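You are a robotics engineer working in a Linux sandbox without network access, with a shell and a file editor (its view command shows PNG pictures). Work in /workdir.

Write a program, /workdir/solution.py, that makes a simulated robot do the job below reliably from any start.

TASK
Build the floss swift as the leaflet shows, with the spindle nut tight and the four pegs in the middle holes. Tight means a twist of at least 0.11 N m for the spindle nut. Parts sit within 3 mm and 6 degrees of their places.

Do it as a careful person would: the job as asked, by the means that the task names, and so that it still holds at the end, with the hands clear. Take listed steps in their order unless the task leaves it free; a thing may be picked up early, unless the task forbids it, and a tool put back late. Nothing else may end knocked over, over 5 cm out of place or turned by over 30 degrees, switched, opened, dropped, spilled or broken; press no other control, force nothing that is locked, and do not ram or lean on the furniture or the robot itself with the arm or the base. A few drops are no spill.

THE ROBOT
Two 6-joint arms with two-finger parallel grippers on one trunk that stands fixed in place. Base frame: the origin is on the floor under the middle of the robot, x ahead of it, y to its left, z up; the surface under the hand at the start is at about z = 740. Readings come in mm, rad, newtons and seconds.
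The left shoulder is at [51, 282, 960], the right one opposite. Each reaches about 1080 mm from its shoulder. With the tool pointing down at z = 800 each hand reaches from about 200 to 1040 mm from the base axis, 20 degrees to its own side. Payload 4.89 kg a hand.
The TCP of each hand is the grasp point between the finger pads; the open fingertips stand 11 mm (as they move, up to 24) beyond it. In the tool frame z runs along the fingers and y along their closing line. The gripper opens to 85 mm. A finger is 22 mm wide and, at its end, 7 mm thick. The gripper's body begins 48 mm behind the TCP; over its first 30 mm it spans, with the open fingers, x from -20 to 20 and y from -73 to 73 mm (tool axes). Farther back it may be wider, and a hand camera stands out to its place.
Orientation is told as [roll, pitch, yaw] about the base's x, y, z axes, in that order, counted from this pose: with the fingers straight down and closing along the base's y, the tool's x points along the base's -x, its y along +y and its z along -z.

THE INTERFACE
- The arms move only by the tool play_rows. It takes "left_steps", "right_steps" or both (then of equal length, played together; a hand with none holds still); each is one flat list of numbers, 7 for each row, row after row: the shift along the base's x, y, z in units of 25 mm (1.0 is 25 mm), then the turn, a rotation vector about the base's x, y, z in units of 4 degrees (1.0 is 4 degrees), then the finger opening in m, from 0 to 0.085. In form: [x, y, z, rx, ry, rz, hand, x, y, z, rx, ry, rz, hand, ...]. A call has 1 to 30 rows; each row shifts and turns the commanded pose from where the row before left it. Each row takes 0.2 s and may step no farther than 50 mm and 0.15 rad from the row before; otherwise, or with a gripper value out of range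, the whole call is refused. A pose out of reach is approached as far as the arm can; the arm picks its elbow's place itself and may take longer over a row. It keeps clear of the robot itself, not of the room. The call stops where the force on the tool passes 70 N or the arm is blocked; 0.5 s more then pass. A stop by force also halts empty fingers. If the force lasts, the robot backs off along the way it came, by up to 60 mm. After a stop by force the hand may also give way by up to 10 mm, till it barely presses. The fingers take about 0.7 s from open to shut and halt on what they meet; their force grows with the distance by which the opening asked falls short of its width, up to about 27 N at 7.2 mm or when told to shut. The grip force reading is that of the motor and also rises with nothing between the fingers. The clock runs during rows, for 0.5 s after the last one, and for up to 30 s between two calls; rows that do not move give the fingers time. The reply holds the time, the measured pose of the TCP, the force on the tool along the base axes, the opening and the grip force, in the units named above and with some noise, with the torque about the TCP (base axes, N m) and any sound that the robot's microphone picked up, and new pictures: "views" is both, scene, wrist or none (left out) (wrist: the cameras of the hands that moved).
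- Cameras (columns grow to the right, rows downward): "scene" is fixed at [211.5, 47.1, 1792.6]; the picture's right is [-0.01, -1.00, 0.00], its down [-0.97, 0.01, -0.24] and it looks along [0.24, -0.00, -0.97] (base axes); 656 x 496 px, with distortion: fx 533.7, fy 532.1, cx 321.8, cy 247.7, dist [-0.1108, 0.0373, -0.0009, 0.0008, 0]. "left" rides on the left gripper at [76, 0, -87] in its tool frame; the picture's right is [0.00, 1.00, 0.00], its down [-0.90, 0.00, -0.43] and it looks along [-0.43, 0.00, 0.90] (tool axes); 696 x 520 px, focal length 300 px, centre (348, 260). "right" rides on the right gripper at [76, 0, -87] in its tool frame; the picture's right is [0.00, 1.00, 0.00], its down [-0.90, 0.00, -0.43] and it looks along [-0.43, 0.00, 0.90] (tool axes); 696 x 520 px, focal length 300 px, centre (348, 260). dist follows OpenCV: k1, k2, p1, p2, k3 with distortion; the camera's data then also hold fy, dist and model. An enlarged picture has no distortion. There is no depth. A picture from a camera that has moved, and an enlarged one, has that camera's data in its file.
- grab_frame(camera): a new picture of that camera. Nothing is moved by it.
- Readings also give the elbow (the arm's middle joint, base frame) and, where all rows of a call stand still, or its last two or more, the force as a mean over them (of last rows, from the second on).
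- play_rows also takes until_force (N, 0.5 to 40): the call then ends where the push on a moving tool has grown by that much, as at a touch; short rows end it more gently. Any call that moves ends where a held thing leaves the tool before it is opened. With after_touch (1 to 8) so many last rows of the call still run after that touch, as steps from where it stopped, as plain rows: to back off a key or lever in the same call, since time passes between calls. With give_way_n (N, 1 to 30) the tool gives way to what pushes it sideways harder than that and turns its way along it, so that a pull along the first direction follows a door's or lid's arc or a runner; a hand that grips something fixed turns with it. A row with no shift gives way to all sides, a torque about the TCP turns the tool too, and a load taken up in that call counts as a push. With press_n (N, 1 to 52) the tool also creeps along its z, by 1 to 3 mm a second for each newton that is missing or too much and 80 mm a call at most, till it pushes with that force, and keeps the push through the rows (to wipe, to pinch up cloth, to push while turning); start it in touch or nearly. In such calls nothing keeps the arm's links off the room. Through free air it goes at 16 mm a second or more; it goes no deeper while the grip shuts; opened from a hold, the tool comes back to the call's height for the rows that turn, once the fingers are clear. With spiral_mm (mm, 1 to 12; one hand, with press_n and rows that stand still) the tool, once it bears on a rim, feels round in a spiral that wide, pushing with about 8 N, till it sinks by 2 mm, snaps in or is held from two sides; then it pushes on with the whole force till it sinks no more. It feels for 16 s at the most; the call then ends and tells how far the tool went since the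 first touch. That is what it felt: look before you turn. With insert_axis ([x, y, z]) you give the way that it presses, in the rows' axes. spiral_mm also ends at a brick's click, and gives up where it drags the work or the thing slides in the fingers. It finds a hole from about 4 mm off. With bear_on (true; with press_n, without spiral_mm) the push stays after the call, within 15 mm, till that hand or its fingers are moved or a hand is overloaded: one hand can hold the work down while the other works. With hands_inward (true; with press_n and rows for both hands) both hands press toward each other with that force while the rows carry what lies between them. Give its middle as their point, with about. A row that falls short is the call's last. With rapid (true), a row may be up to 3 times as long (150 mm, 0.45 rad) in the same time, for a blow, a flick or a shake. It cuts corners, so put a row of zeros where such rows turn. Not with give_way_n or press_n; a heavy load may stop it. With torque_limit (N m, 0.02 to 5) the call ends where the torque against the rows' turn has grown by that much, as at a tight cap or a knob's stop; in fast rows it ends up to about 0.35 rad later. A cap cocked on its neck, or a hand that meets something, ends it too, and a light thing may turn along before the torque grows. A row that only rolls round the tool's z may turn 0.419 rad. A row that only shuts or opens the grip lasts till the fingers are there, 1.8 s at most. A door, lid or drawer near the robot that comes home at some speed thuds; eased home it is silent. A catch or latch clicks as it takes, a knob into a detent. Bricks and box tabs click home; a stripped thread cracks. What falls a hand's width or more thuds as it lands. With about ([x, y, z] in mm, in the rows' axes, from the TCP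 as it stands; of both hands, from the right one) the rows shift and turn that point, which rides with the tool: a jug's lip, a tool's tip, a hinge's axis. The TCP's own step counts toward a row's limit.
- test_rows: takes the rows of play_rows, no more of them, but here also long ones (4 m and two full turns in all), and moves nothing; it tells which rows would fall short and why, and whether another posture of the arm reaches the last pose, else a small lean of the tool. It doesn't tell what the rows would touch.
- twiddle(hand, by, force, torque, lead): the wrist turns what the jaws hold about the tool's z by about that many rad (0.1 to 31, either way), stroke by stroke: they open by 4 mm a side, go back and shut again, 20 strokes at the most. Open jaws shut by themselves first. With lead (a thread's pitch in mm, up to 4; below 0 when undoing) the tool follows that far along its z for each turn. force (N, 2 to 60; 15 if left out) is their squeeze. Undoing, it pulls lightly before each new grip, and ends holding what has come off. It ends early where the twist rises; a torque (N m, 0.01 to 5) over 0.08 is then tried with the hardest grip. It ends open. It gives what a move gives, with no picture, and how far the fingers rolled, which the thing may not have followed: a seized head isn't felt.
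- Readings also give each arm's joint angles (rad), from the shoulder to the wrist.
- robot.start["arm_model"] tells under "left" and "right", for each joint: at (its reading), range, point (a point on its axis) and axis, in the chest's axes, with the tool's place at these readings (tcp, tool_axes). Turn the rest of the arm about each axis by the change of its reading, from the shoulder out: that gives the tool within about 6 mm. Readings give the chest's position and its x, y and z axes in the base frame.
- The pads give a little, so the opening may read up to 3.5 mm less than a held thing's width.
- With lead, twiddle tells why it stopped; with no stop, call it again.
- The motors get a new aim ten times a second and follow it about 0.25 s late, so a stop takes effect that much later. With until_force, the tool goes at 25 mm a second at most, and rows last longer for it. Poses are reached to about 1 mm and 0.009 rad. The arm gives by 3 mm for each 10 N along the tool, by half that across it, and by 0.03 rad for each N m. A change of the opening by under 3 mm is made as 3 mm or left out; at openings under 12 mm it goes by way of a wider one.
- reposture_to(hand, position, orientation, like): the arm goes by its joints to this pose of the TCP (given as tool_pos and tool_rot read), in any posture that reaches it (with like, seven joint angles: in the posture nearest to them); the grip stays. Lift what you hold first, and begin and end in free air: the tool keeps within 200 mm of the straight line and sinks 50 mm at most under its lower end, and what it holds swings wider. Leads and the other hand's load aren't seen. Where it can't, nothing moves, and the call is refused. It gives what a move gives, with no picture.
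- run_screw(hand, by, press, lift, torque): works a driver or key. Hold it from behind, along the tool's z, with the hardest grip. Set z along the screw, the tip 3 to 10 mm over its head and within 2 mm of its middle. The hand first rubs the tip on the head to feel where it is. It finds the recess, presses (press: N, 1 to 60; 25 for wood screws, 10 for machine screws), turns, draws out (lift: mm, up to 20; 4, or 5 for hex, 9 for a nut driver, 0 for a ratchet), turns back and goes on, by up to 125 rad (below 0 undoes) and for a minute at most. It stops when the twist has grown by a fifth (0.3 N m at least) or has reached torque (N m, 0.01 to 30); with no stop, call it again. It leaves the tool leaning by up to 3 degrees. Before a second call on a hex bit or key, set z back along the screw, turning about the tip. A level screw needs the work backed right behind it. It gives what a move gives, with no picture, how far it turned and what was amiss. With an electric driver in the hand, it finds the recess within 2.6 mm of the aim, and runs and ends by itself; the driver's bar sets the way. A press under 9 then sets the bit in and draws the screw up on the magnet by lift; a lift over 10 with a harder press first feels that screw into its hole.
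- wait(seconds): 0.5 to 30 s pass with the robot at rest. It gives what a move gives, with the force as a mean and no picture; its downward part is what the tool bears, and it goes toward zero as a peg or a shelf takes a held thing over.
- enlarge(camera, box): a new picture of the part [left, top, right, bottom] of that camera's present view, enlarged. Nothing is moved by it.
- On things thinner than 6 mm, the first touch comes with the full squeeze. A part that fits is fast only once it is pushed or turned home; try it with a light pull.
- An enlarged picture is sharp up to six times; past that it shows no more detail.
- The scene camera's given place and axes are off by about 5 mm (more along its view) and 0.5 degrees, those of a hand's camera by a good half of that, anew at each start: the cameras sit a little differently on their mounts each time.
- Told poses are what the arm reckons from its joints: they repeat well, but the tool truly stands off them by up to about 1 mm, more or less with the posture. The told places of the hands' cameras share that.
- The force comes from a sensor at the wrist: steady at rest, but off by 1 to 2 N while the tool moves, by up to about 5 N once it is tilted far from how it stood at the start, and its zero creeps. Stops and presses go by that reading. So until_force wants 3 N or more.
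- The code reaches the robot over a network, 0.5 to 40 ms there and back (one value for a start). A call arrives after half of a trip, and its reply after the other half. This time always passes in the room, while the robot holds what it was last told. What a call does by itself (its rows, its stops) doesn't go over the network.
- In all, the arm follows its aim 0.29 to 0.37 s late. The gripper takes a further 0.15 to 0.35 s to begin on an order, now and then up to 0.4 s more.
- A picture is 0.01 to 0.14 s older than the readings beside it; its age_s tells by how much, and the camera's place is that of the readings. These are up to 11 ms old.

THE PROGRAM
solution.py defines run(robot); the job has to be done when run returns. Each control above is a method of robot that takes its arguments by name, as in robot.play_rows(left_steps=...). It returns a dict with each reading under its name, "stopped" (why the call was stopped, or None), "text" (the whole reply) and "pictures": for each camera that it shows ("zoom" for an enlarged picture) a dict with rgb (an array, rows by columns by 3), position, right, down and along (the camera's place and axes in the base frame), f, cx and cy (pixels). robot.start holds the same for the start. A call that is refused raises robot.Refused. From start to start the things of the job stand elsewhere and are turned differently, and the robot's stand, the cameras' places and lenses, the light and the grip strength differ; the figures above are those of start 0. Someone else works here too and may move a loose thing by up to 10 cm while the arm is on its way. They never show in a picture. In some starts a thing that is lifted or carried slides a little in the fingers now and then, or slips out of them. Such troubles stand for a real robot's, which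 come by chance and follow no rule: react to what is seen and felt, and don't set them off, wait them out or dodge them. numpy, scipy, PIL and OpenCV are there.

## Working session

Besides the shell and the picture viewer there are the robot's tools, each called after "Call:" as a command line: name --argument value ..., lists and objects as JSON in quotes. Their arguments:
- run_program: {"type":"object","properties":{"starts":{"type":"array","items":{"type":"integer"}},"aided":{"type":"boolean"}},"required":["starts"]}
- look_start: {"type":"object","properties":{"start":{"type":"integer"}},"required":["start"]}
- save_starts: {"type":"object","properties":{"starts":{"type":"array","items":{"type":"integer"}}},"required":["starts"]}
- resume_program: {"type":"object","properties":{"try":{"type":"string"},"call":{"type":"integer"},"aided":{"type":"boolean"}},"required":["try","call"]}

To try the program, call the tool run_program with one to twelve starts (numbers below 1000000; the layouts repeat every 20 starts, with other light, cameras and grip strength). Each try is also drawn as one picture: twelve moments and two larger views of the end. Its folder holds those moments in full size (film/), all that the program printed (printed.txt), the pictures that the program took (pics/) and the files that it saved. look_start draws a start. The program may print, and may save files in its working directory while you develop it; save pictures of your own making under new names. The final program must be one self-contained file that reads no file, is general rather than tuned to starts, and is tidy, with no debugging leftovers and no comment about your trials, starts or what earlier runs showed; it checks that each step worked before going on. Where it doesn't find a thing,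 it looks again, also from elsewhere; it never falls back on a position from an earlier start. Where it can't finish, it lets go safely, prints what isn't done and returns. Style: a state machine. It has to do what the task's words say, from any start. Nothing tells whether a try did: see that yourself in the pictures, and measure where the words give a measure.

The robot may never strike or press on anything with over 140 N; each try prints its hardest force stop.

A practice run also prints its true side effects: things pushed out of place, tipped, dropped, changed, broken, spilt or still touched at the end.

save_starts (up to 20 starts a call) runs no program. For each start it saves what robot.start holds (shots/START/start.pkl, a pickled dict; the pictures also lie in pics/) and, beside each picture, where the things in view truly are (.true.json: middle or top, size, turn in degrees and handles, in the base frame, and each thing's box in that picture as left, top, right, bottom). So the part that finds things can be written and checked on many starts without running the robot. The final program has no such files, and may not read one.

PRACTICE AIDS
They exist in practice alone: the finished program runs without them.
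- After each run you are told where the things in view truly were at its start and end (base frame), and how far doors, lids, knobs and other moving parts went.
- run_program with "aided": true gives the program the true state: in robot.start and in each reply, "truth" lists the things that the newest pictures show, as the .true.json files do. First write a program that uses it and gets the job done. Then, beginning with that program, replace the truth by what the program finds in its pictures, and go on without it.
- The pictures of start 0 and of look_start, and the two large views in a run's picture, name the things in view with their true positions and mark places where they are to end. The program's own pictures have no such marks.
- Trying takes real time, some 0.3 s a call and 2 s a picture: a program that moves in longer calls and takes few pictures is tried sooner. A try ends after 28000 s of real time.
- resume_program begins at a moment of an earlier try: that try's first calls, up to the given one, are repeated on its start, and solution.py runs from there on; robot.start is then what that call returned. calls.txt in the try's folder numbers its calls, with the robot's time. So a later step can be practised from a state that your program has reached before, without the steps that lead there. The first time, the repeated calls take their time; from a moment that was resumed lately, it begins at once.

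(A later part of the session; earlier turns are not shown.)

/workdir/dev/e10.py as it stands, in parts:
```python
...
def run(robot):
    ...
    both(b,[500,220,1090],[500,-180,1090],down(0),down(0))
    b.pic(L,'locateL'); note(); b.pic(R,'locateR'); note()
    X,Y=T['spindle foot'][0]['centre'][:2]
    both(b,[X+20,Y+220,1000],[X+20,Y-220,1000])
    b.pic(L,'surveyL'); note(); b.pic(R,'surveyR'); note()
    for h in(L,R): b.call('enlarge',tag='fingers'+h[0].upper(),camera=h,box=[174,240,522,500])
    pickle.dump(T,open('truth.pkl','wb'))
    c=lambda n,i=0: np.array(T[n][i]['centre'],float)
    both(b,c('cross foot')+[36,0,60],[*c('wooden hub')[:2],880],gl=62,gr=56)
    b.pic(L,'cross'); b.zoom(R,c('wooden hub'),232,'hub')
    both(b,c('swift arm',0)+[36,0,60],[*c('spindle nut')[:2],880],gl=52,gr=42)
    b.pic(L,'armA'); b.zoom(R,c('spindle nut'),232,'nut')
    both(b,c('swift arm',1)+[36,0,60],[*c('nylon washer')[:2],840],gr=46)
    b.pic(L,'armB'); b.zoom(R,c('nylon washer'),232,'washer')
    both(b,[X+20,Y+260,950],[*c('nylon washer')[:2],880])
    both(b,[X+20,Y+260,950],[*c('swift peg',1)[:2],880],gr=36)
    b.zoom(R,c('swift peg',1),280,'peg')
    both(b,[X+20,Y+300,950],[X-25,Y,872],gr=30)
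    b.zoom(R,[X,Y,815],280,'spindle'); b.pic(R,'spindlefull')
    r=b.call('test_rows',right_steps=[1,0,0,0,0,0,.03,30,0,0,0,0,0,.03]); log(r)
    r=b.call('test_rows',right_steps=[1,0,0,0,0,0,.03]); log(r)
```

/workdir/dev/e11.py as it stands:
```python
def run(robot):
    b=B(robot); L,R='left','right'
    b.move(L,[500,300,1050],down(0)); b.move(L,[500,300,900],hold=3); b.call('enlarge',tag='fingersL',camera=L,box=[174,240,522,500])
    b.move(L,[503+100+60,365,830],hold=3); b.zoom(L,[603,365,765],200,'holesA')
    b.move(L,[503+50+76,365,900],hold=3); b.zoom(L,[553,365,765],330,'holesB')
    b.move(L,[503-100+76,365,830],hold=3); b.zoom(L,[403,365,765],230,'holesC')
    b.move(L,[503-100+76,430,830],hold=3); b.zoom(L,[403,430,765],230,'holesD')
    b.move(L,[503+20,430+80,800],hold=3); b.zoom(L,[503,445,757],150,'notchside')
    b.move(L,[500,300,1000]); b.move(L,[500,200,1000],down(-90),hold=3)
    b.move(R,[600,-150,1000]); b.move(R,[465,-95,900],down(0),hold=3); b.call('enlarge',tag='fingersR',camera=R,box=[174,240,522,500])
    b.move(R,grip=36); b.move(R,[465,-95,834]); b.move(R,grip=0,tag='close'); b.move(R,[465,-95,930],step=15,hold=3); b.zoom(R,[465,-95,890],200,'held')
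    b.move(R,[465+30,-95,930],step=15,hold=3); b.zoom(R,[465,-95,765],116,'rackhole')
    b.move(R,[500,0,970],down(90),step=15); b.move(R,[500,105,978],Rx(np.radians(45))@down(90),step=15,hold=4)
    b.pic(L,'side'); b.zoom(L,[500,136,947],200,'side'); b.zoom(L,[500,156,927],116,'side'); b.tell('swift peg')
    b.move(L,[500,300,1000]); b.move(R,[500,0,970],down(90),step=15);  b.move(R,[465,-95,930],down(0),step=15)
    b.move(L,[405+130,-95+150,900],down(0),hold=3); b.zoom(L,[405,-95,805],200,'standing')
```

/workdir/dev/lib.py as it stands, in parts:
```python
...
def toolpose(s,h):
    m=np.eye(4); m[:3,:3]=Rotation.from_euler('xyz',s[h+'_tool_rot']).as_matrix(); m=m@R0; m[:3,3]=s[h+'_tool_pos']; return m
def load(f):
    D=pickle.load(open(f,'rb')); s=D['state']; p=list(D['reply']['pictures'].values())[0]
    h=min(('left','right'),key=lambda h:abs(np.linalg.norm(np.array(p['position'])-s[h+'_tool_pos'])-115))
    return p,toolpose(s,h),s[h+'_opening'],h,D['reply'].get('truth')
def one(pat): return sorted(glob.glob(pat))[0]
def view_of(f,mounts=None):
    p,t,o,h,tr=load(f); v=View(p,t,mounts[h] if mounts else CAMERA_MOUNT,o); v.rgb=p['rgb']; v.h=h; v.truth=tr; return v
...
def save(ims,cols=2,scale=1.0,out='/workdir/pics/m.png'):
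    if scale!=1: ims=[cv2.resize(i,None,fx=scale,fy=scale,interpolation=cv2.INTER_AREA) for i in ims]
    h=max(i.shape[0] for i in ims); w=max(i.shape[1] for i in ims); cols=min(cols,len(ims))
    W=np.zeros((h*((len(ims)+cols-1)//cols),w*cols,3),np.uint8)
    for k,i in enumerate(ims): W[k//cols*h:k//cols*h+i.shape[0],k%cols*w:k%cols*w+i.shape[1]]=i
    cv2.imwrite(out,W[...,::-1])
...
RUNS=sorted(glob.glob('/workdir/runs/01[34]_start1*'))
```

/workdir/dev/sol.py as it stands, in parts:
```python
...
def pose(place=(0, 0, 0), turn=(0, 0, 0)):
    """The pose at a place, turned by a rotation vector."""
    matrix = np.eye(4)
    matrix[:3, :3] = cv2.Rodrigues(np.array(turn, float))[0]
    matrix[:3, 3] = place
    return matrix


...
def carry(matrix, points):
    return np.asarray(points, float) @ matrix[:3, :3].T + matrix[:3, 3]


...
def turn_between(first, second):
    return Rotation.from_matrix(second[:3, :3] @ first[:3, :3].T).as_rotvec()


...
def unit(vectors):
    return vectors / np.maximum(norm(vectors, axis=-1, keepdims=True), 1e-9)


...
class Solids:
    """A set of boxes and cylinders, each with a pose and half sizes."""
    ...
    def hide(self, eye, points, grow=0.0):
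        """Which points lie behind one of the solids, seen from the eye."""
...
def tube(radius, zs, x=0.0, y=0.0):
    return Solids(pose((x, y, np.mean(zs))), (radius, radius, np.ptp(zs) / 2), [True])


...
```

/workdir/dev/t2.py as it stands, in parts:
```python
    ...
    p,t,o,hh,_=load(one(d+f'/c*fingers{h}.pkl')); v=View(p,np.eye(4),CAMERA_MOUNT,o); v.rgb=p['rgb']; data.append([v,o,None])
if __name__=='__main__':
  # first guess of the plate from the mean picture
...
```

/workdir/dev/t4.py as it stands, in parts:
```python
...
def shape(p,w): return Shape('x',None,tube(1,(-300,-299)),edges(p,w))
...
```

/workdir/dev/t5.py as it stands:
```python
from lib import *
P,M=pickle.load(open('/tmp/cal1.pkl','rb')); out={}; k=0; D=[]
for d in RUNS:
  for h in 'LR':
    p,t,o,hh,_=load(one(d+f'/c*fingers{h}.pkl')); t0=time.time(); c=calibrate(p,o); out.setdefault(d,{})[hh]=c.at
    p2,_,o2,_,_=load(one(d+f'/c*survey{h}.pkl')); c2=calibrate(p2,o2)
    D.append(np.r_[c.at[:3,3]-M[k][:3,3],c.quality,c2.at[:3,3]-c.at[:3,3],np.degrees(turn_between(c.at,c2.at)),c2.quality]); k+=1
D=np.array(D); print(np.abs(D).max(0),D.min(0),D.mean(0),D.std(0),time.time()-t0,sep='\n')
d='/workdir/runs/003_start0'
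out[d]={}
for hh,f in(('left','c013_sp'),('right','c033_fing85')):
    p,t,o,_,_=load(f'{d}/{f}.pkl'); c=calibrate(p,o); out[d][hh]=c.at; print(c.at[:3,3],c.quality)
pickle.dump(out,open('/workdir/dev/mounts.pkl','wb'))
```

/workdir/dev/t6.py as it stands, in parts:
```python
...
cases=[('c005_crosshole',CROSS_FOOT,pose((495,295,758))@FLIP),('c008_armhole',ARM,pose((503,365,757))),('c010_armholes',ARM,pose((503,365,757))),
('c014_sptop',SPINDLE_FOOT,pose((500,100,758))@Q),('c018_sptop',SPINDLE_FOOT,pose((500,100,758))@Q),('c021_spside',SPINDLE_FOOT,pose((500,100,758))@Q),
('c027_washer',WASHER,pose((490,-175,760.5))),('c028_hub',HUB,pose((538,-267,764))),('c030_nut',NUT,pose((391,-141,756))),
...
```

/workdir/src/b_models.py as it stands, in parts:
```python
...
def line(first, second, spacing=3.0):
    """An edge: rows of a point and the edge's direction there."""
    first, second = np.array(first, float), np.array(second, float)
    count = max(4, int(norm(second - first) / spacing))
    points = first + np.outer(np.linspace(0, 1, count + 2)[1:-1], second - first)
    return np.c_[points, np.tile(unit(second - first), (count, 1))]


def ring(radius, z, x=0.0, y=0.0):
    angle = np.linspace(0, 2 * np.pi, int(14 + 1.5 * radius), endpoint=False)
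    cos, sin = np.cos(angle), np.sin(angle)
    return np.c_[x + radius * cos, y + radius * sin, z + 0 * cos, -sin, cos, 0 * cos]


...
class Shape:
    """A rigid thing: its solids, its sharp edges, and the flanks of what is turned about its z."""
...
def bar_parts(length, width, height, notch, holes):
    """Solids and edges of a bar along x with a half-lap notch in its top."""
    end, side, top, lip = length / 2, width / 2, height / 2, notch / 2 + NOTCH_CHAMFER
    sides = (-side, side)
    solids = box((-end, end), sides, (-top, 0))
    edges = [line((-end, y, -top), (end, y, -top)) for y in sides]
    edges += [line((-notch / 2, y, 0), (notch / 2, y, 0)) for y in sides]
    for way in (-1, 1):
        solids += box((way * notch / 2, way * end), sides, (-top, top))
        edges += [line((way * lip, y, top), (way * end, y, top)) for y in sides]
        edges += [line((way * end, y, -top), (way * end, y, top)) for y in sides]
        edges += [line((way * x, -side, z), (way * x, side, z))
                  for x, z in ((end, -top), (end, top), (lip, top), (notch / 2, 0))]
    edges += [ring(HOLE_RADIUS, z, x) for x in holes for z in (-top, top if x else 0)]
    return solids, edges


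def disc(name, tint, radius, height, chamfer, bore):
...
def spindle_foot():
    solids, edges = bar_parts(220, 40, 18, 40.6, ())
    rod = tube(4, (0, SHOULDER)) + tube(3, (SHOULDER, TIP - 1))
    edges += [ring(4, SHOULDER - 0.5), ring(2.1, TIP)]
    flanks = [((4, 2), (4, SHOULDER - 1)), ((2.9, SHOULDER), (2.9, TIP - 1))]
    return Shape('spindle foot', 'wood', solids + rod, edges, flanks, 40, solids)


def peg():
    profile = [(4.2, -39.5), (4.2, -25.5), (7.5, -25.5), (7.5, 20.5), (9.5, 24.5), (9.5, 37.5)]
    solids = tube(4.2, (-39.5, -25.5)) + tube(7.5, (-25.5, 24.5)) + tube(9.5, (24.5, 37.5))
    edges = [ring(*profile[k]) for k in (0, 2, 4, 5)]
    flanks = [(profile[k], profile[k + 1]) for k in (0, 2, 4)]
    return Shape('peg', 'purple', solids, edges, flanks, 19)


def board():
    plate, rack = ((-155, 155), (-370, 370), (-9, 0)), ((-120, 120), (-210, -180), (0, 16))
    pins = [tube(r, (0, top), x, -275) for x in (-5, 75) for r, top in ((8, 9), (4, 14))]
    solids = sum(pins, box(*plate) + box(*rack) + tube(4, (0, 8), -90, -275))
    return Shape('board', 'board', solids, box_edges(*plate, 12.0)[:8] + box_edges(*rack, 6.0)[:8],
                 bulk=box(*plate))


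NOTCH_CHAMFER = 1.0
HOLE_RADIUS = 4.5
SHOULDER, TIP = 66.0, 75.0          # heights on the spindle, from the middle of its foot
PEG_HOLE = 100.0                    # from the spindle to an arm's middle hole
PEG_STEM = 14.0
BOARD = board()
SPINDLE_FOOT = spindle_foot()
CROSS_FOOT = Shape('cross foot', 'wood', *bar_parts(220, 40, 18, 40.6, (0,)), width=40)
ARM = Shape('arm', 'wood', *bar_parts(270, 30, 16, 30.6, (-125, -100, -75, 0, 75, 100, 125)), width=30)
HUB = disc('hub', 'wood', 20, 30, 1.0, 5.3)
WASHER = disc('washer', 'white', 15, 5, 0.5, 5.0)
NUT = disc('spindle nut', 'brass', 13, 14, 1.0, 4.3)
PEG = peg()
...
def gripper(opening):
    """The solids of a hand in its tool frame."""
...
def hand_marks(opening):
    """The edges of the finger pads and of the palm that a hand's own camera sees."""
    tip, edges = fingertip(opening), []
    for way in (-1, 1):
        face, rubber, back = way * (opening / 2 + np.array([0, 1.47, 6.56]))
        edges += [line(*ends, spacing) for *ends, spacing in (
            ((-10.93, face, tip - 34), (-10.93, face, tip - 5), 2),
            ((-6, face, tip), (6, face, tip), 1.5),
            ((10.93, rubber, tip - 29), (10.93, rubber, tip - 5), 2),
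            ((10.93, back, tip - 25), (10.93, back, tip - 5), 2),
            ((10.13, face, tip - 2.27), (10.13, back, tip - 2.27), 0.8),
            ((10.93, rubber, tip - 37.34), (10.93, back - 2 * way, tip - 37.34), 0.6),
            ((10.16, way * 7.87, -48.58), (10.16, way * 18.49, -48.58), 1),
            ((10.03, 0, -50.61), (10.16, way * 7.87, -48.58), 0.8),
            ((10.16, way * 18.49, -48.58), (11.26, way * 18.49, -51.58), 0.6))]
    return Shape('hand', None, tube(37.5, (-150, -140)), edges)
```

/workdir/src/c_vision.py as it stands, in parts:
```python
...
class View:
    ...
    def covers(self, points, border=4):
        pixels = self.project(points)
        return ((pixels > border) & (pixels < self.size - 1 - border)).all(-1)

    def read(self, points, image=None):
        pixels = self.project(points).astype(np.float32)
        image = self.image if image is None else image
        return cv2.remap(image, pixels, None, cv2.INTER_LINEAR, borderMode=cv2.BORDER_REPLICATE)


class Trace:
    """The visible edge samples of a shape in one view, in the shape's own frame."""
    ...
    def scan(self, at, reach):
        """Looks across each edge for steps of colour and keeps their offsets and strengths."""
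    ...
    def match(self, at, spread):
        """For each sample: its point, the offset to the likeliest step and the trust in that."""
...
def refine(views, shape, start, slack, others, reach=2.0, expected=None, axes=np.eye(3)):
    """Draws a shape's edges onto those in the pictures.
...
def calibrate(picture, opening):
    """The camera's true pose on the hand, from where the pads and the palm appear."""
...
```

View /workdir/pics/m.png

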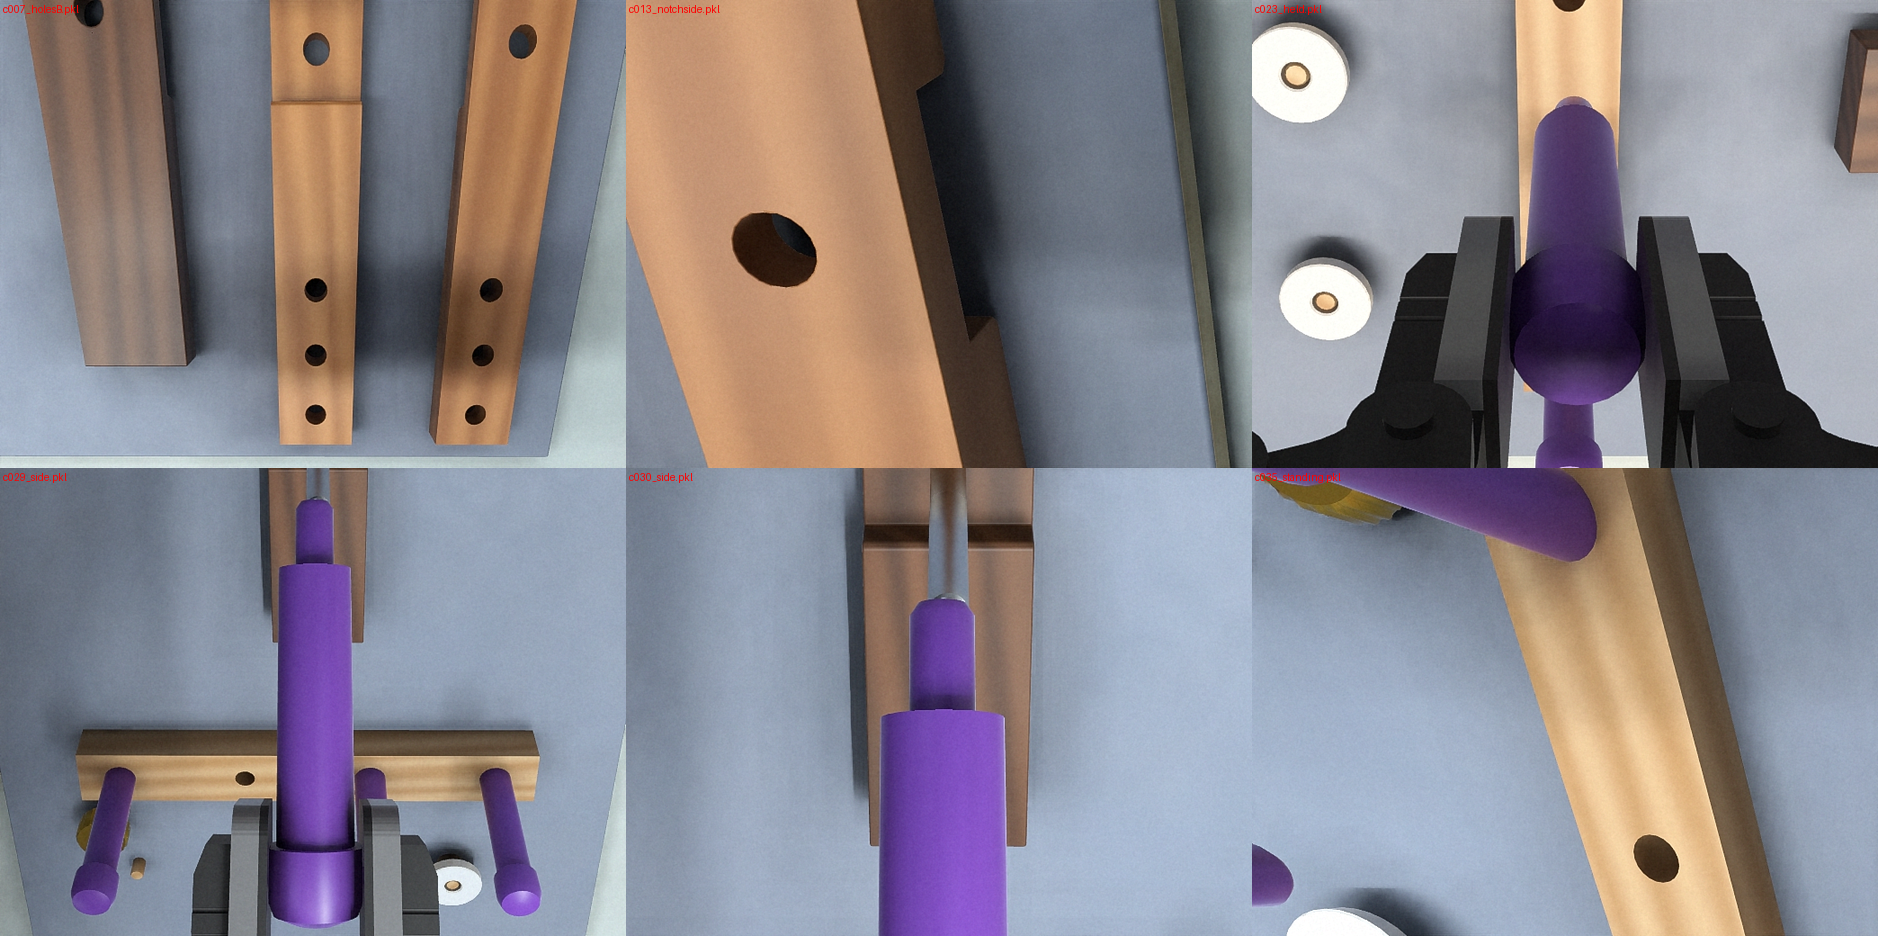

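```bash
cd /workdir/dev; python3 - <<'E'
s=open('/workdir/src/b_models.py').read()
s=s.replace('10.93','10.95').replace('1.47, 6.56','1.5, 6.56').replace('37.34','37.4').replace('10.16','10.25').replace('-48.58','-48.66').replace('7.87','7.86').replace('18.49','18.48').replace('(10.03, 0, -50.61)','(10.14, 0, -50.71)').replace('(11.26, way * 18.48, -51.58)','(11.35, way * 18.48, -51.66)')
open('/workdir/src/b_models.py','w').write(s)
E
python3 t5.py >/dev/null; cat > t7.py <<'E'
from lib import *
d='/workdir/runs/015_start0'; m={}
for hh,f in(('left','c003_fingersL'),('right','c018_fingersR')):
    p,t,o,_,_=load(f'{d}/{f}.pkl'); m[hh]=calibrate(p,o).at
M=pickle.load(open('mounts.pkl','rb')); M[d]=m; M['/workdir/runs/003_start0']=m
for k in('005','006','011','012'): M[f'/workdir/runs/{k}_start0']=m
pickle.dump(M,open('mounts.pkl','wb'))
FLIP=pose(turn=(np.pi,0,0))
def circ(v,at,x0,z,r0=4.5):
    c=np.array([x0,0.,r0])
    for it in range(4):
        a=np.linspace(0,2*np.pi,40,endpoint=False); D=np.c_[np.cos(a),np.sin(a),0*a]; rs=np.linspace(-1,1,81)*(3 if it==0 else .8)+c[2]
        L=v.read(carry(at,np.array([c[0],c[1],z])+D[:,None]*rs[None,:,None]),v.plain)[...,0]
        g=np.abs(L[:,4:]-L[:,:-4]); r=rs[2:-2][g.argmax(1)]
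        A=np.c_[D[:,:2],np.ones(40)]; w=np.ones(40)
        for _ in range(6): s=np.linalg.lstsq(A*w[:,None],r*w,rcond=None)[0]; w=1/(1+((r-A@s)/.15)**2)
        c=np.array([c[0]+s[0],c[1]+s[1],s[2]])
    return c
NOH=Shape('arm','wood',*bar_parts(270,30,16,30.6,(0,)))
for f,at,xs in(('c005_holesA',pose((503,365,757)),(74,98,122)),('c007_holesB',pose((503,365,757)),(0,74,98,122)),('c009_holesC',pose((503,365,757)),(-74,-98,-122)),('c011_holesD',pose((503,430,757))@FLIP,(-74,-98,-122))):
    v=view_of(f'{d}/{f}.pkl',m); fit=refine([v],NOH,at,(2,2,.4,.1,.1,.3),Solids(),2.0); print(f,fit.at[:3,3]-at[:3,3],fit.quality)
    for x in xs: print('   ',circ(v,fit.at,x,(8 if x else 0)*np.sign(at[2,2])))
# peg profile
v=view_of(f'{d}/c029_side.pkl',m); D=pickle.load(open(f'{d}/c029_side.pkl','rb')); T=toolpose(D['state'],'right')
at=T@pose((0,0,834-790.5),(np.pi,0,0))
for f in('c029_side','c030_side'):
  v=view_of(f'{d}/{f}.pkl',m); ax=at[:3,2]; side=unit(np.cross(ax,at[:3,3]-v.eye))
  zs=np.arange(-43,43,.05); rs=np.arange(-12,12,.05)
  P=at[:3,3]+zs[:,None,None]*ax+rs[None,:,None]*side
  im=v.read(P,v.rgb.astype(np.float32)); pur=(im[...,1]<.75*np.sqrt(im[...,0]*im[...,2]))
  print(f,np.degrees(np.arccos(ax@unit(at[:3,3]-v.eye))))
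  print([(round(float(zs[k]),1),round(float(pur[k].sum()*.05/2),2)) for k in list(range(50,140,10))+list(range(300,400,20))+[600,900,1200]+list(range(1340,1690,20))])
  if f=='c029_side':
    im=im.astype(np.uint8).transpose(1,0,2).copy()
    for z in range(-40,41,5): cv2.line(im,(int((z+43)*20),0),(int((z+43)*20),60),(255,255,0),1); cv2.putText(im,str(z),(int((z+43)*20),75),0,.5,(255,255,0))
    save([im])
E
python3 t7.py
```

```text
c005_holesA [ 0.2  -0.55 -0.26] 1.0
    [73.94 -0.02  4.28]
    [98.01 -0.02  4.25]
    [122.01  -0.02   4.24]
c007_holesB [ 0.93 -0.32 -0.35] 1.0000000000000002
    [-0.01 -0.01  4.41]
    [73.89 -0.02  4.22]
    [97.89 -0.04  4.21]
    [121.89  -0.05   4.23]
c009_holesC [ 0.   -0.54 -0.1 ] 1.0
    [-73.46  -0.02   4.24]
    [-97.51  -0.01   4.26]
    [-121.51   -0.02    4.24]
c011_holesD [ 0.01 -0.13 -0.32] 1.0
    [-73.62   0.02   4.24]
    [-97.69   0.02   4.28]
    [-121.73    0.01    4.25]
c029_side 90.06931252822125
[(-40.5, 0.0), (-40.0, 0.0), (-39.5, 2.35), (-39.0, 2.98), (-38.5, 3.38), (-38.0, 3.73), (-37.5, 3.83), (-37.0, 3.83), (-36.5, 3.85), (-28.0, 3.85), (-27.0, 3.8), (-26.0, 5.3), (-25.0, 7.35), (-24.0, 7.38), (-13.0, 7.35), (2.0, 7.38), (17.0, 9.4), (24.0, 7.33), (25.0, 7.3), (26.0, 7.3), (27.0, 7.28), (28.0, 8.9), (29.0, 8.88), (30.0, 8.9), (31.0, 9.03), (32.0, 9.1), (33.0, 9.08), (34.0, 8.6), (35.0, 8.28), (36.0, 7.98), (37.0, 7.68), (38.0, 7.08), (39.0, 6.08), (40.0, 3.93), (41.0, 0.0)]
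c030_side 90.06931252822125
[(-40.5, 0.0), (-40.0, 0.0), (-39.5, 2.38), (-39.0, 3.03), (-38.5, 3.4), (-38.0, 3.75), (-37.5, 3.83), (-37.0, 3.85), (-36.5, 3.85), (-28.0, 3.83), (-27.0, 3.75), (-26.0, 5.12), (-25.0, 7.38), (-24.0, 7.33), (-13.0, 7.35), (2.0, 7.33), (17.0, 7.12), (24.0, 7.05), (25.0, 7.03), (26.0, 7.03), (27.0, 7.0), (28.0, 6.98), (29.0, 6.98), (30.0, 6.98), (31.0, 6.95), (32.0, 6.93), (33.0, 6.93), (34.0, 6.9), (35.0, 6.9), (36.0, 6.9), (37.0, 6.85), (38.0, 6.85), (39.0, 6.85), (40.0, 6.83), (41.0, 6.83)]
```

View /workdir/pics/m.png

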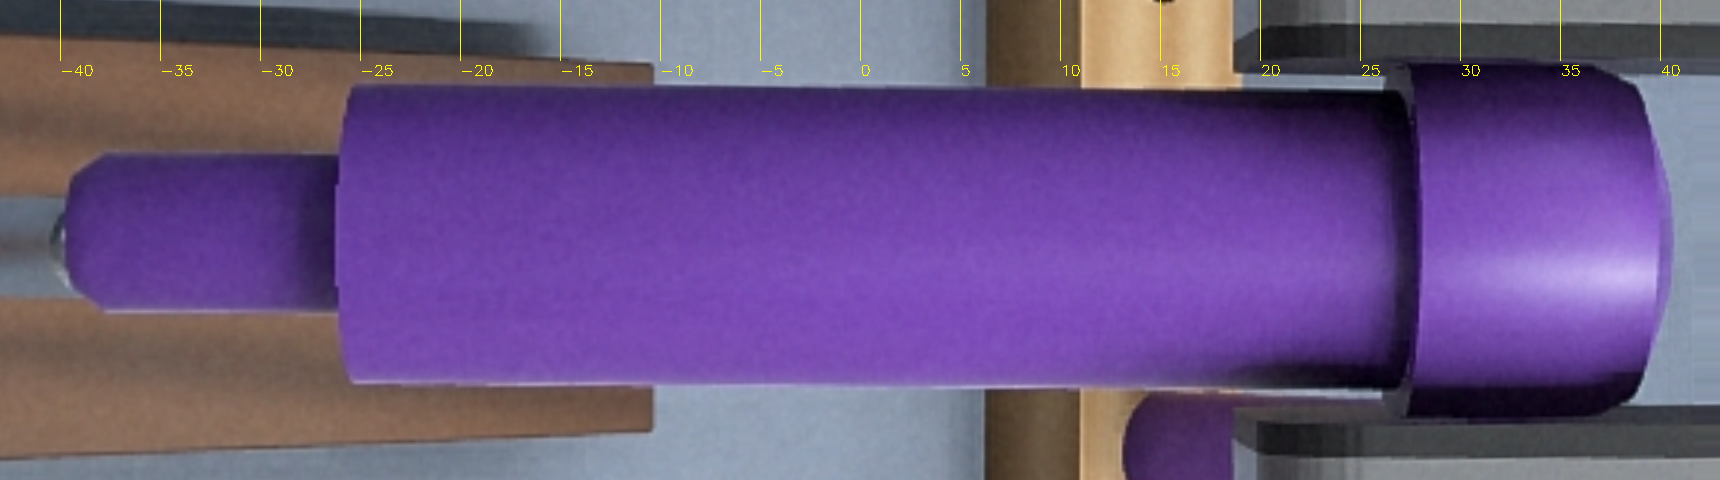

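```bash
cd /workdir/dev; python3 - <<'E'
s=open('/workdir/src/b_models.py').read()
s=s.replace("edges += [ring(HOLE_RADIUS, z, x) for x in holes for z in (-top, top if x else 0)]","edges += [ring(4.25 if x else 4.4, z, x) for x in holes for z in (-top, top if x else 0)]")
s=s.replace("HOLE_RADIUS = 4.5\n","").replace("PEG_HOLE = 100.0 ","PEG_HOLE = 98.0  ").replace("(-125, -100, -75, 0, 75, 100, 125)","(-122, -98, -74, 0, 74, 98, 122)")
i=s.index('def peg():'); j=s.index('def board')
s=s[:i]+'''def peg():
    stem, body, head = ((3.95, -38), (3.95, -25.5)), ((7.4, -25.5), (7.4, 26.5)), ((8.9, 26.5), (9.3, 33))
    solids = (tube(3.95, (-38, -25.5)) + tube(2.7, (-39.5, -38)) + tube(7.4, (-25.5, 26.5))
              + tube(8.9, (26.5, 35)) + tube(7.5, (35, 38.5)))
    edges = [ring(*stem[0]), ring(*body[0]), ring(*head[0]), ring(7.5, 38.5)]
    return Shape('peg', 'purple', solids, edges, [stem, body, head], 18.6)


'''+s[j:]
s=s.replace("((-120, 120), (-210, -180), (0, 16))","((-112, 112), (-210, -180), (0, 16))")
s=s.replace("ring(4, SHOULDER - 0.5), ring(2.1, TIP)","ring(4, SHOULDER + 0.5), ring(2.1, TIP)")
open('/workdir/src/b_models.py','w').write(s)
E
cat > t8.py <<'E'
from lib import *
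M=pickle.load(open('mounts.pkl','rb'))
FLIP=pose(turn=(np.pi,0,0)); Q=pose(turn=(0,0,np.pi/2))
def report(sh,cases,reach=.8,ids=None):
    rows={}; errs=[]
    for v,at,slack,others in cases:
        f=refine([v],sh,at,slack,others,2.0); errs.append(np.r_[f.at[:3,3]-at[:3,3],np.degrees(turn_between(at,f.at)),f.quality])
        t=Trace(v,sh,f.at,others,.8); t.scan(f.at,reach); P,g,tr=t.match(f.at,reach*.6); ac=t.across@f.at[:3,:3]
        for e in np.unique(t.edges):
            k=t.edges==e; p=t.samples[k,:3]; rad=unit(p*[1,1,0]); isring=e>=len(sh.edges) or np.ptp(sh.edges[e][:,3])>1
            A=np.c_[(ac[k]*rad).sum(1),ac[k,2]] if isring else ac[k]
            key=int(e) if e<len(sh.edges) else 'f%.0f'%(np.mean(p[:,2])//10*10)
            rows.setdefault(key,[]).append((A,g[k],tr[k],p))
    errs=np.array(errs); print(sh.name,len(errs),'mean',errs.mean(0),'std',errs.std(0))
    for e,L in rows.items():
        A,g,w,p=(np.concatenate(x) for x in zip(*L)); 
        s=np.linalg.solve(A.T@(A*w[:,None])+.3*np.eye(A.shape[1]),A.T@(w*g)); 
        if len(g)>25: print('   ',e,'r/z' if A.shape[1]==2 else 'xyz',np.round([np.hypot(*p[0,:2]),p[0,2]] if A.shape[1]==2 else p.mean(0),1),'d',s,'n',len(g),'trust',w.mean().round(2),'rms',np.sqrt(np.average((g-A@s)**2,weights=w+1e-9)).round(2))
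def T(d): return pickle.load(open(d+'/truth.pkl','rb'))
def c(d,n,i=0): return np.array(T(d)[n][i]['centre'],float)
def V(d,tag): return view_of(one(f'{d}/c*_{tag}.pkl'),M[d])
def brd(d): s=c(d,'spindle foot'); return pose((s[0]-5,s[1],749))
if __name__=='__main__':
  S=(2,2,.5,.1,.1,.3)
  report(PEG,[(V(d,'peg'),pose(c(d,'swift peg',1)*[1,1,0]+[0,0,790.5]),(2,2,.5,1,1,1),BOARD.solids.at(brd(d))) for d in RUNS])
  d='/workdir/runs/015_start0'; v=V(d,'held'); D=pickle.load(open(f'{d}/c029_side.pkl','rb')); Tl=toolpose(D['state'],'right'); h=pose((0,0,834-790.5),(np.pi,0,0))
  report(PEG,[(v,v.tool@h,(2,2,1,1,1,1),Solids())]*3+[(view_of(f'{d}/c029_side.pkl',M[d]),Tl@h,(2,2,2,1,1,1),gripper(18).at(Tl))]*3)
  report(SPINDLE_FOOT,[(V(d,'spindle'),pose(c(d,'spindle foot')*[1,1,0]+[0,0,758])@Q,(2,2,2,.1,.1,.3),Solids()) for d in RUNS]+[(view_of('/workdir/runs/003_start0/'+f+'.pkl',M['/workdir/runs/003_start0']),pose((500,100,758))@Q,S,Solids()) for f in('c014_sptop','c018_sptop','c021_spside')])
  report(WASHER,[(V(d,'washer'),pose(c(d,'nylon washer')*[1,1,0]+[0,0,760.5]),(2,2,2,.1,.1,.3),Solids()) for d in RUNS])
  report(HUB,[(V(d,'hub'),pose(c(d,'wooden hub')),(2,2,2,.1,.1,.3),Solids()) for d in RUNS if T(d)['wooden hub'][0]['tilt']==0])
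  report(NUT,[(V(d,'nut'),pose(c(d,'spindle nut')),(2,2,2,.1,.1,.3),Solids()) for d in RUNS if T(d)['spindle nut'][0]['tilt']==0])
  report(BOARD,[(V(d,t),brd(d),(3,3,3,.1,.1,.3),Solids()) for d in RUNS for t in('surveyR','spindlefull')],2.5)
E
python3 t8.py
```

```text
peg 20 mean [-0.06  0.01  0.14 -0.01 -0.77 -0.    0.77] std [0.25 0.27 0.05 0.08 0.09 0.   0.02]
    1 r/z [  7.4 -25.5] d [0.04 0.24] n 276 trust 0.76 rms 0.04
    2 r/z [ 8.9 26.5] d [0.35 0.91] n 280 trust 0.48 rms 0.14
    3 r/z [ 7.5 38.5] d [0.36 1.17] n 500 trust 0.35 rms 0.09
    f-10 r/z [  7.4 -23.6] d [-0.  0.] n 840 trust 0.79 rms 0.03
    f20 r/z [ 9.  27.8] d [ 0.25 -0.02] n 160 trust 0.71 rms 0.09
peg 6 mean [-0.27  0.1   1.02  0.3  -0.37  0.1   0.92] std [0.06 0.05 0.57 0.11 0.56 0.1  0.02]
    0 r/z [  4. -38.] d [-0.11 -0.32] n 51 trust 0.59 rms 0.15
    1 r/z [  7.4 -25.5] d [0.01 0.04] n 81 trust 0.81 rms 0.04
    2 r/z [ 8.9 26.5] d [ 0.13 -0.04] n 75 trust 0.71 rms 0.08
    3 r/z [ 7.5 38.5] d [ 0.3  -0.06] n 75 trust 0.61 rms 0.03
    f-10 r/z [  7.4 -23.6] d [-0.01  0.  ] n 138 trust 0.76 rms 0.07
    f-40 r/z [  4.  -36.2] d [-0.01  0.  ] n 36 trust 0.78 rms 0.06
    f0 r/z [  7.4 -23.6] d [ 0.05 -0.  ] n 156 trust 0.82 rms 0.06
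spindle foot 23 mean [ 0.9  -0.05 -0.73  0.    0.11 -0.    0.87] std [0.39 0.29 0.64 0.05 0.05 0.09 0.04]
    1 xyz [-0.2 20.  -9. ] d [-0.   -0.15 -0.16] n 1400 trust 0.65 rms 0.07
    2 xyz [ -0. -20.   0.] d [-0.   -0.03 -0.26] n 223 trust 0.67 rms 0.07
    3 xyz [-0. 20.  0.] d [0.   0.06 0.05] n 260 trust 0.78 rms 0.06
    4 xyz [-71.6 -20.    9. ] d [ 0.   -0.04 -0.23] n 436 trust 0.7 rms 0.06
    5 xyz [-59.9  20.    9. ] d [-0.    0.01  0.06] n 501 trust 0.8 rms 0.05
    10 xyz [-21.3  -0.2   9. ] d [-0.42  0.    0.07] n 278 trust 0.46 rms 0.16
    11 xyz [-20.3  -0.2   0. ] d [ 0.17  0.   -0.26] n 277 trust 0.62 rms 0.2
    12 xyz [ 72. -20.   9.] d [ 0.   -0.03 -0.17] n 427 trust 0.73 rms 0.06
    13 xyz [60.1 20.   9. ] d [-0.   -0.   -0.02] n 504 trust 0.8 rms 0.03
    18 xyz [21.3 -0.2  9. ] d [ 0.3  -0.    0.07] n 278 trust 0.51 rms 0.15
    19 xyz [20.3 -0.2  0. ] d [-0.23  0.   -0.  ] n 277 trust 0.61 rms 0.16
    20 r/z [ 4.  66.5] d [-0.23 -0.08] n 350 trust 0.56 rms 0.18
    21 r/z [ 2.1 75. ] d [-0.07  0.24] n 391 trust 0.69 rms 0.11
    f30 r/z [4. 4.] d [-0.01  0.  ] n 1302 trust 0.8 rms 0.07
    f70 r/z [ 2.9 67.6] d [ 0.09 -0.  ] n 184 trust 0.75 rms 0.04
    f40 r/z [ 4.  21.7] d [ 0.01 -0.  ] n 74 trust 0.84 rms 0.02
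washer 20 mean [ 0.2  -0.06  0.44 -0.   -0.   -0.    0.89] std [0.25 0.3  0.35 0.   0.   0.   0.06]
    0 r/z [15. -2.] d [-0.1  -0.39] n 340 trust 0.77 rms 0.08
    3 r/z [15.  2.] d [-0.01 -0.12] n 720 trust 0.77 rms 0.06
    4 r/z [14.5  2.5] d [0.12 0.16] n 700 trust 0.63 rms 0.15
    5 r/z [5.  2.5] d [-0.19  0.29] n 420 trust 0.58 rms 0.16
    f0 r/z [15.  -1.2] d [-0.01 -0.  ] n 160 trust 0.8 rms 0.03
hub 16 mean [ 0.6  -0.03 -0.55 -0.    0.   -0.    0.87] std [0.27 0.3  0.42 0.01 0.01 0.   0.07]
    0 r/z [ 20. -14.] d [-0.   -0.14] n 312 trust 0.57 rms 0.07
    3 r/z [20. 14.] d [ 0.01 -0.02] n 704 trust 0.73 rms 0.04
    4 r/z [19. 15.] d [0.04 0.15] n 672 trust 0.67 rms 0.11
    5 r/z [ 5.3 15. ] d [-0.16  0.08] n 336 trust 0.74 rms 0.06
    f-10 r/z [ 20.  -12.1] d [-0.09  0.  ] n 448 trust 0.57 rms 0.16
spindle nut 18 mean [ 0.12 -0.06  0.68 -0.   -0.01 -0.    0.69] std [0.37 0.32 0.28 0.   0.   0.   0.03]
    0 r/z [13. -6.] d [-0.38  0.14] n 288 trust 0.16 rms 0.36
    3 r/z [13.  6.] d [-0.   -0.89] n 594 trust 0.45 rms 0.26
    4 r/z [12.  7.] d [ 0.08 -0.01] n 576 trust 0.81 rms 0.04
    5 r/z [4.3 7. ] d [0.04 0.07] n 360 trust 0.85 rms 0.05
    f-10 r/z [13.  -4.3] d [-0.18 -0.  ] n 216 trust 0.62 rms 0.14
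board 40 mean [ 0.49 -0.26 -0.4   0.   -0.   -0.01  0.86] std [1.01 0.82 1.   0.02 0.02 0.08 0.05]
    1 xyz [   4.1 -370.     0. ] d [ 0.   -0.1  -0.18] n 486 trust 0.58 rms 0.32
    7 xyz [155.  -44.9   0. ] d [-0.08 -0.    0.12] n 1484 trust 0.57 rms 0.38
    8 xyz [  -0. -210.    0.] d [-0.    0.19  0.34] n 740 trust 0.76 rms 0.23
    9 xyz [   7. -210.   16.] d [ 0.   -0.28 -0.12] n 1375 trust 0.66 rms 0.24
    11 xyz [  -1.4 -180.    16. ] d [-0.    0.18  0.05] n 1461 trust 0.75 rms 0.33
    13 xyz [-112.  -193.3   16. ] d [ 0.59 -0.    1.04] n 143 trust 0.52 rms 0.72
    15 xyz [ 112.  -196.2   16. ] d [-0.18 -0.   -0.76] n 169 trust 0.36 rms 1.1
    5 xyz [-155.    16.9    0. ] d [-0.16 -0.    0.07] n 215 trust 0.41 rms 0.74
    10 xyz [  -0.9 -180.     0. ] d [0.   0.04 0.13] n 734 trust 0.77 rms 0.08
```

```bash
cd /workdir/dev; python3 - <<'E'
s=open('/workdir/src/b_models.py').read()
s=s.replace("((3.95, -38), (3.95, -25.5)), ((7.4, -25.5), (7.4, 26.5)), ((8.9, 26.5), (9.3, 33))","((3.95, -38.1), (3.95, -25.5)), ((7.45, -25.5), (7.45, 26.5)), ((9.1, 26.5), (9.5, 33))")
s=s.replace("tube(7.4, (-25.5, 26.5))","tube(7.45, (-25.5, 26.5))").replace("tube(8.9, (26.5, 35)) + tube(7.5, (35, 38.5))","tube(9.1, (26.5, 35)) + tube(7.85, (35, 38.5))").replace("ring(7.5, 38.5)","ring(7.85, 38.5)")
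s=s.replace("ring(4, SHOULDER + 0.5), ring(2.1, TIP)","ring(3.9, SHOULDER + 0.3), ring(2.05, TIP)").replace("((2.9, SHOULDER), (2.9, TIP - 1))","((3, SHOULDER), (3, TIP - 1))")
s=s.replace("NOTCH_CHAMFER = 1.0","NOTCH_CHAMFER = 1.5").replace("40.6","40.3").replace("30.6","30.3")
s=s.replace("disc('hub', 'wood', 20, 30, 1.0, 5.3)","disc('hub', 'wood', 19.92, 30, 1.0, 5.15)").replace("disc('washer', 'white', 15, 5, 0.5, 5.0)","disc('washer', 'white', 15, 5, 0.4, 4.85)")
s=s.replace("disc('spindle nut', 'brass', 13, 14, 1.0, 4.3)","disc('spindle nut', 'brass', 12.8, 14, 0.75, 4.33)").replace("(-112, 112)","(-110.5, 110.5)")
open('/workdir/src/b_models.py','w').write(s)
E
python3 t8.py | grep -v "^    [0-9f].*xyz" | head -32; cat > t9.py <<'E'
from t8 import *
out={}
for d in RUNS:
  b=brd(d)[:3,3]; tt=T(d)
  pts={'board':[b+[x,y,0] for x in(-100,0,100) for y in(-150,150)],'table':[b+[x,y,-9] for x in(-100,0,100) for y in(-440,440)],
   'foot':[c(d,'spindle foot')*[1,1,0]+[0,y,767] for y in(-90,-70,-50,50,70,90)],'arm':[c(d,'swift arm',i)+[x,0,8] for x in(-50,-35,35,50) for i in(0,1)],
   'rack':[b+[x,-195,16] for x in(-105,-60,0)],'hub':[c(d,'wooden hub')+[x,y,15] for x in(-9,9) for y in(-9,9)],'nut':[c(d,'spindle nut')+[x,y,7] for x in(-6,6) for y in(-6,6)],
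   'washer':[c(d,'nylon washer')+[x,y,2] for x in(-7,7) for y in(-7,7)],'peg':[c(d,'swift peg',i)+[0,0,z] for i in(0,2) for z in(-10,10,30)]}
  for tag in('surveyL','surveyR','locateL','locateR'):
    v=V(d,tag); col={}
    for k,P in pts.items():
        P=np.array(P); ok=v.covers(P)&~v.hand.hide(v.eye,P,2)
        if ok.sum()>=2: col[k]=np.median(v.read(P[ok][None])[0],0)
    im=v.image[::4,::4].reshape(-1,3); br=im[im[:,0]>np.quantile(im[:,0],.5)]; br=br[br[:,0]<5.55]; ref=np.median(br,0)
    for k in col:
        out.setdefault(k,[]).append(np.r_[col[k],col[k]-ref,col[k]-col.get('board',np.nan)])
for k,L in out.items():
    L=np.array(L); print(k,len(L)); print('   min',np.nanmin(L,0)); print('   med',np.nanmedian(L,0)); print('   max',np.nanmax(L,0))
E
python3 t9.py
```

```text
peg 20 mean [ 0.13  0.01  0.33  0.01 -0.37  0.    0.9 ] std [0.25 0.27 0.1  0.07 0.09 0.   0.02]
    1 r/z [  7.4 -25.5] d [-0.    0.02] n 276 trust 0.76 rms 0.04
    2 r/z [ 9.1 26.5] d [0.26 0.33] n 280 trust 0.52 rms 0.07
    3 r/z [ 7.8 38.5] d [0.1  0.16] n 500 trust 0.62 rms 0.12
    f-10 r/z [  7.4 -23.6] d [-0.03 -0.  ] n 840 trust 0.79 rms 0.04
    f20 r/z [ 9.2 27.8] d [ 0.11 -0.01] n 160 trust 0.79 rms 0.09
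peg 6 mean [ 0.03  0.02  0.42  0.16 -0.25  0.1   0.94] std [0.23 0.15 0.15 0.25 0.45 0.1  0.01]
    0 r/z [  4.  -38.1] d [-0.12 -0.31] n 51 trust 0.6 rms 0.14
    1 r/z [  7.4 -25.5] d [0.01 0.02] n 81 trust 0.82 rms 0.04
    2 r/z [ 9.1 26.5] d [ 0.05 -0.01] n 69 trust 0.71 rms 0.06
    3 r/z [ 7.8 38.5] d [ 0.05 -0.  ] n 75 trust 0.72 rms 0.03
    f-10 r/z [  7.4 -23.6] d [-0.02  0.  ] n 132 trust 0.76 rms 0.02
    f-40 r/z [  4.  -36.3] d [-0.  0.] n 36 trust 0.78 rms 0.06
    f0 r/z [  7.4 -23.6] d [0.02 0.  ] n 156 trust 0.82 rms 0.06
spindle foot 23 mean [ 0.98 -0.08 -0.86 -0.01  0.11 -0.01  0.95] std [0.39 0.33 0.67 0.05 0.05 0.07 0.03]
    20 r/z [ 3.9 66.3] d [-0.18  0.09] n 327 trust 0.57 rms 0.17
    21 r/z [ 2. 75.] d [-0.02  0.28] n 391 trust 0.68 rms 0.13
    f30 r/z [4. 4.] d [-0.01 -0.  ] n 1302 trust 0.81 rms 0.04
    f70 r/z [ 3.  67.6] d [-0.01 -0.  ] n 184 trust 0.77 rms 0.04
    f40 r/z [ 4.  21.7] d [0.01 0.  ] n 74 trust 0.84 rms 0.02
washer 20 mean [ 0.28 -0.07  0.29  0.    0.   -0.    0.92] std [0.24 0.3  0.36 0.   0.   0.   0.06]
    0 r/z [15.  -2.1] d [-0.08 -0.33] n 340 trust 0.77 rms 0.07
    3 r/z [15.   2.1] d [ 0.   -0.26] n 720 trust 0.76 rms 0.06
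    4 r/z [14.6  2.5] d [0.07 0.08] n 700 trust 0.66 rms 0.17
    5 r/z [4.8 2.5] d [-0.08  0.28] n 420 trust 0.64 rms 0.18
    f0 r/z [15.  -1.3] d [ 0. -0.] n 160 trust 0.8 rms 0.03
hub 16 mean [ 0.29 -0.03  0.24 -0.   -0.   -0.    0.87] std [0.27 0.3  0.41 0.01 0.01 0.   0.06]
    0 r/z [ 19.9 -14. ] d [0.01 0.02] n 319 trust 0.56 rms 0.08
    3 r/z [19.9 14. ] d [ 0.01 -0.05] n 688 trust 0.73 rms 0.04
    4 r/z [18.9 15. ] d [0.05 0.13] n 672 trust 0.67 rms 0.11
    5 r/z [ 5.2 15. ] d [-0.03  0.06] n 336 trust 0.78 rms 0.06
    f-10 r/z [ 19.9 -12.1] d [-0.09 -0.  ] n 448 trust 0.57 rms 0.16
board 80
   min [ 4.63 -0.12 -0.04 -0.36 -0.15 -0.04  0.    0.    0.  ]
   med [ 5.13 -0.04 -0.02 -0.21 -0.08 -0.03  0.    0.    0.  ]
   max [ 5.3   0.05  0.01 -0.   -0.05 -0.02  0.    0.    0.  ]
table 80
   min [ 5.16 -0.03  0.   -0.06 -0.05 -0.   -0.04  0.04  0.03]
   med [5.39 0.05 0.02 0.04 0.   0.   0.25 0.08 0.04]
   max [5.59 0.14 0.04 0.32 0.04 0.01 0.64 0.17 0.05]
foot 80
   min [ 4.26  0.22 -0.05 -0.78  0.22 -0.06 -0.52  0.31 -0.02]
   med [ 4.79  0.35 -0.03 -0.54  0.3  -0.05 -0.35  0.39 -0.02]
   max [ 5.08  0.47 -0.01 -0.32  0.43 -0.04 -0.2   0.49 -0.  ]
arm 48
   min [ 4.77  0.51  0.   -0.37  0.49 -0.01 -0.26  0.57  0.02]
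   med [ 5.09  0.62  0.02 -0.23  0.56 -0.   -0.05  0.65  0.03]
   max [ 5.25  0.74  0.06 -0.09  0.65  0.03  0.14  0.75  0.06]
rack 59
   min [ 4.72 -0.16 -0.35 -0.45 -0.2  -0.37 -0.2  -0.12 -0.34]
   med [ 5.09  0.43  0.02 -0.25  0.39  0.   -0.06  0.48  0.04]
   max [5.33 0.53 0.07 0.02 0.48 0.03 0.13 0.56 0.07]
hub 47
   min [ 4.52  0.25 -0.05 -0.82  0.24 -0.06 -0.58  0.32 -0.02]
   med [ 4.83  0.41 -0.03 -0.53  0.37 -0.05 -0.33  0.46 -0.01]
   max [ 5.05  0.67 -0.   -0.25  0.57 -0.03  0.09  0.68  0.  ]
nut 39
   min [ 4.52  0.06 -0.11 -0.78  0.05 -0.12 -0.53  0.14 -0.09]
   med [ 4.84  0.9   0.25 -0.52  0.88  0.23 -0.31  0.97  0.27]
   max [5.59 1.02 0.29 0.28 0.95 0.25 0.5  1.03 0.29]
washer 52
   min [ 5.4  -0.05 -0.13  0.06 -0.12 -0.14  0.17 -0.05 -0.11]
   med [ 5.59  0.    0.    0.22 -0.03 -0.01  0.41  0.06  0.02]
   max [5.6  0.09 0.03 0.37 0.05 0.   0.64 0.16 0.04]
peg 60
   min [ 4.02 -0.26 -0.45 -0.97 -0.25 -0.46 -0.79 -0.18 -0.42]
   med [ 4.8  -0.16 -0.38 -0.52 -0.2  -0.4  -0.24 -0.11 -0.37]
   max [ 5.14 -0.06 -0.29 -0.22 -0.15 -0.31  0.07 -0.06 -0.28]
```

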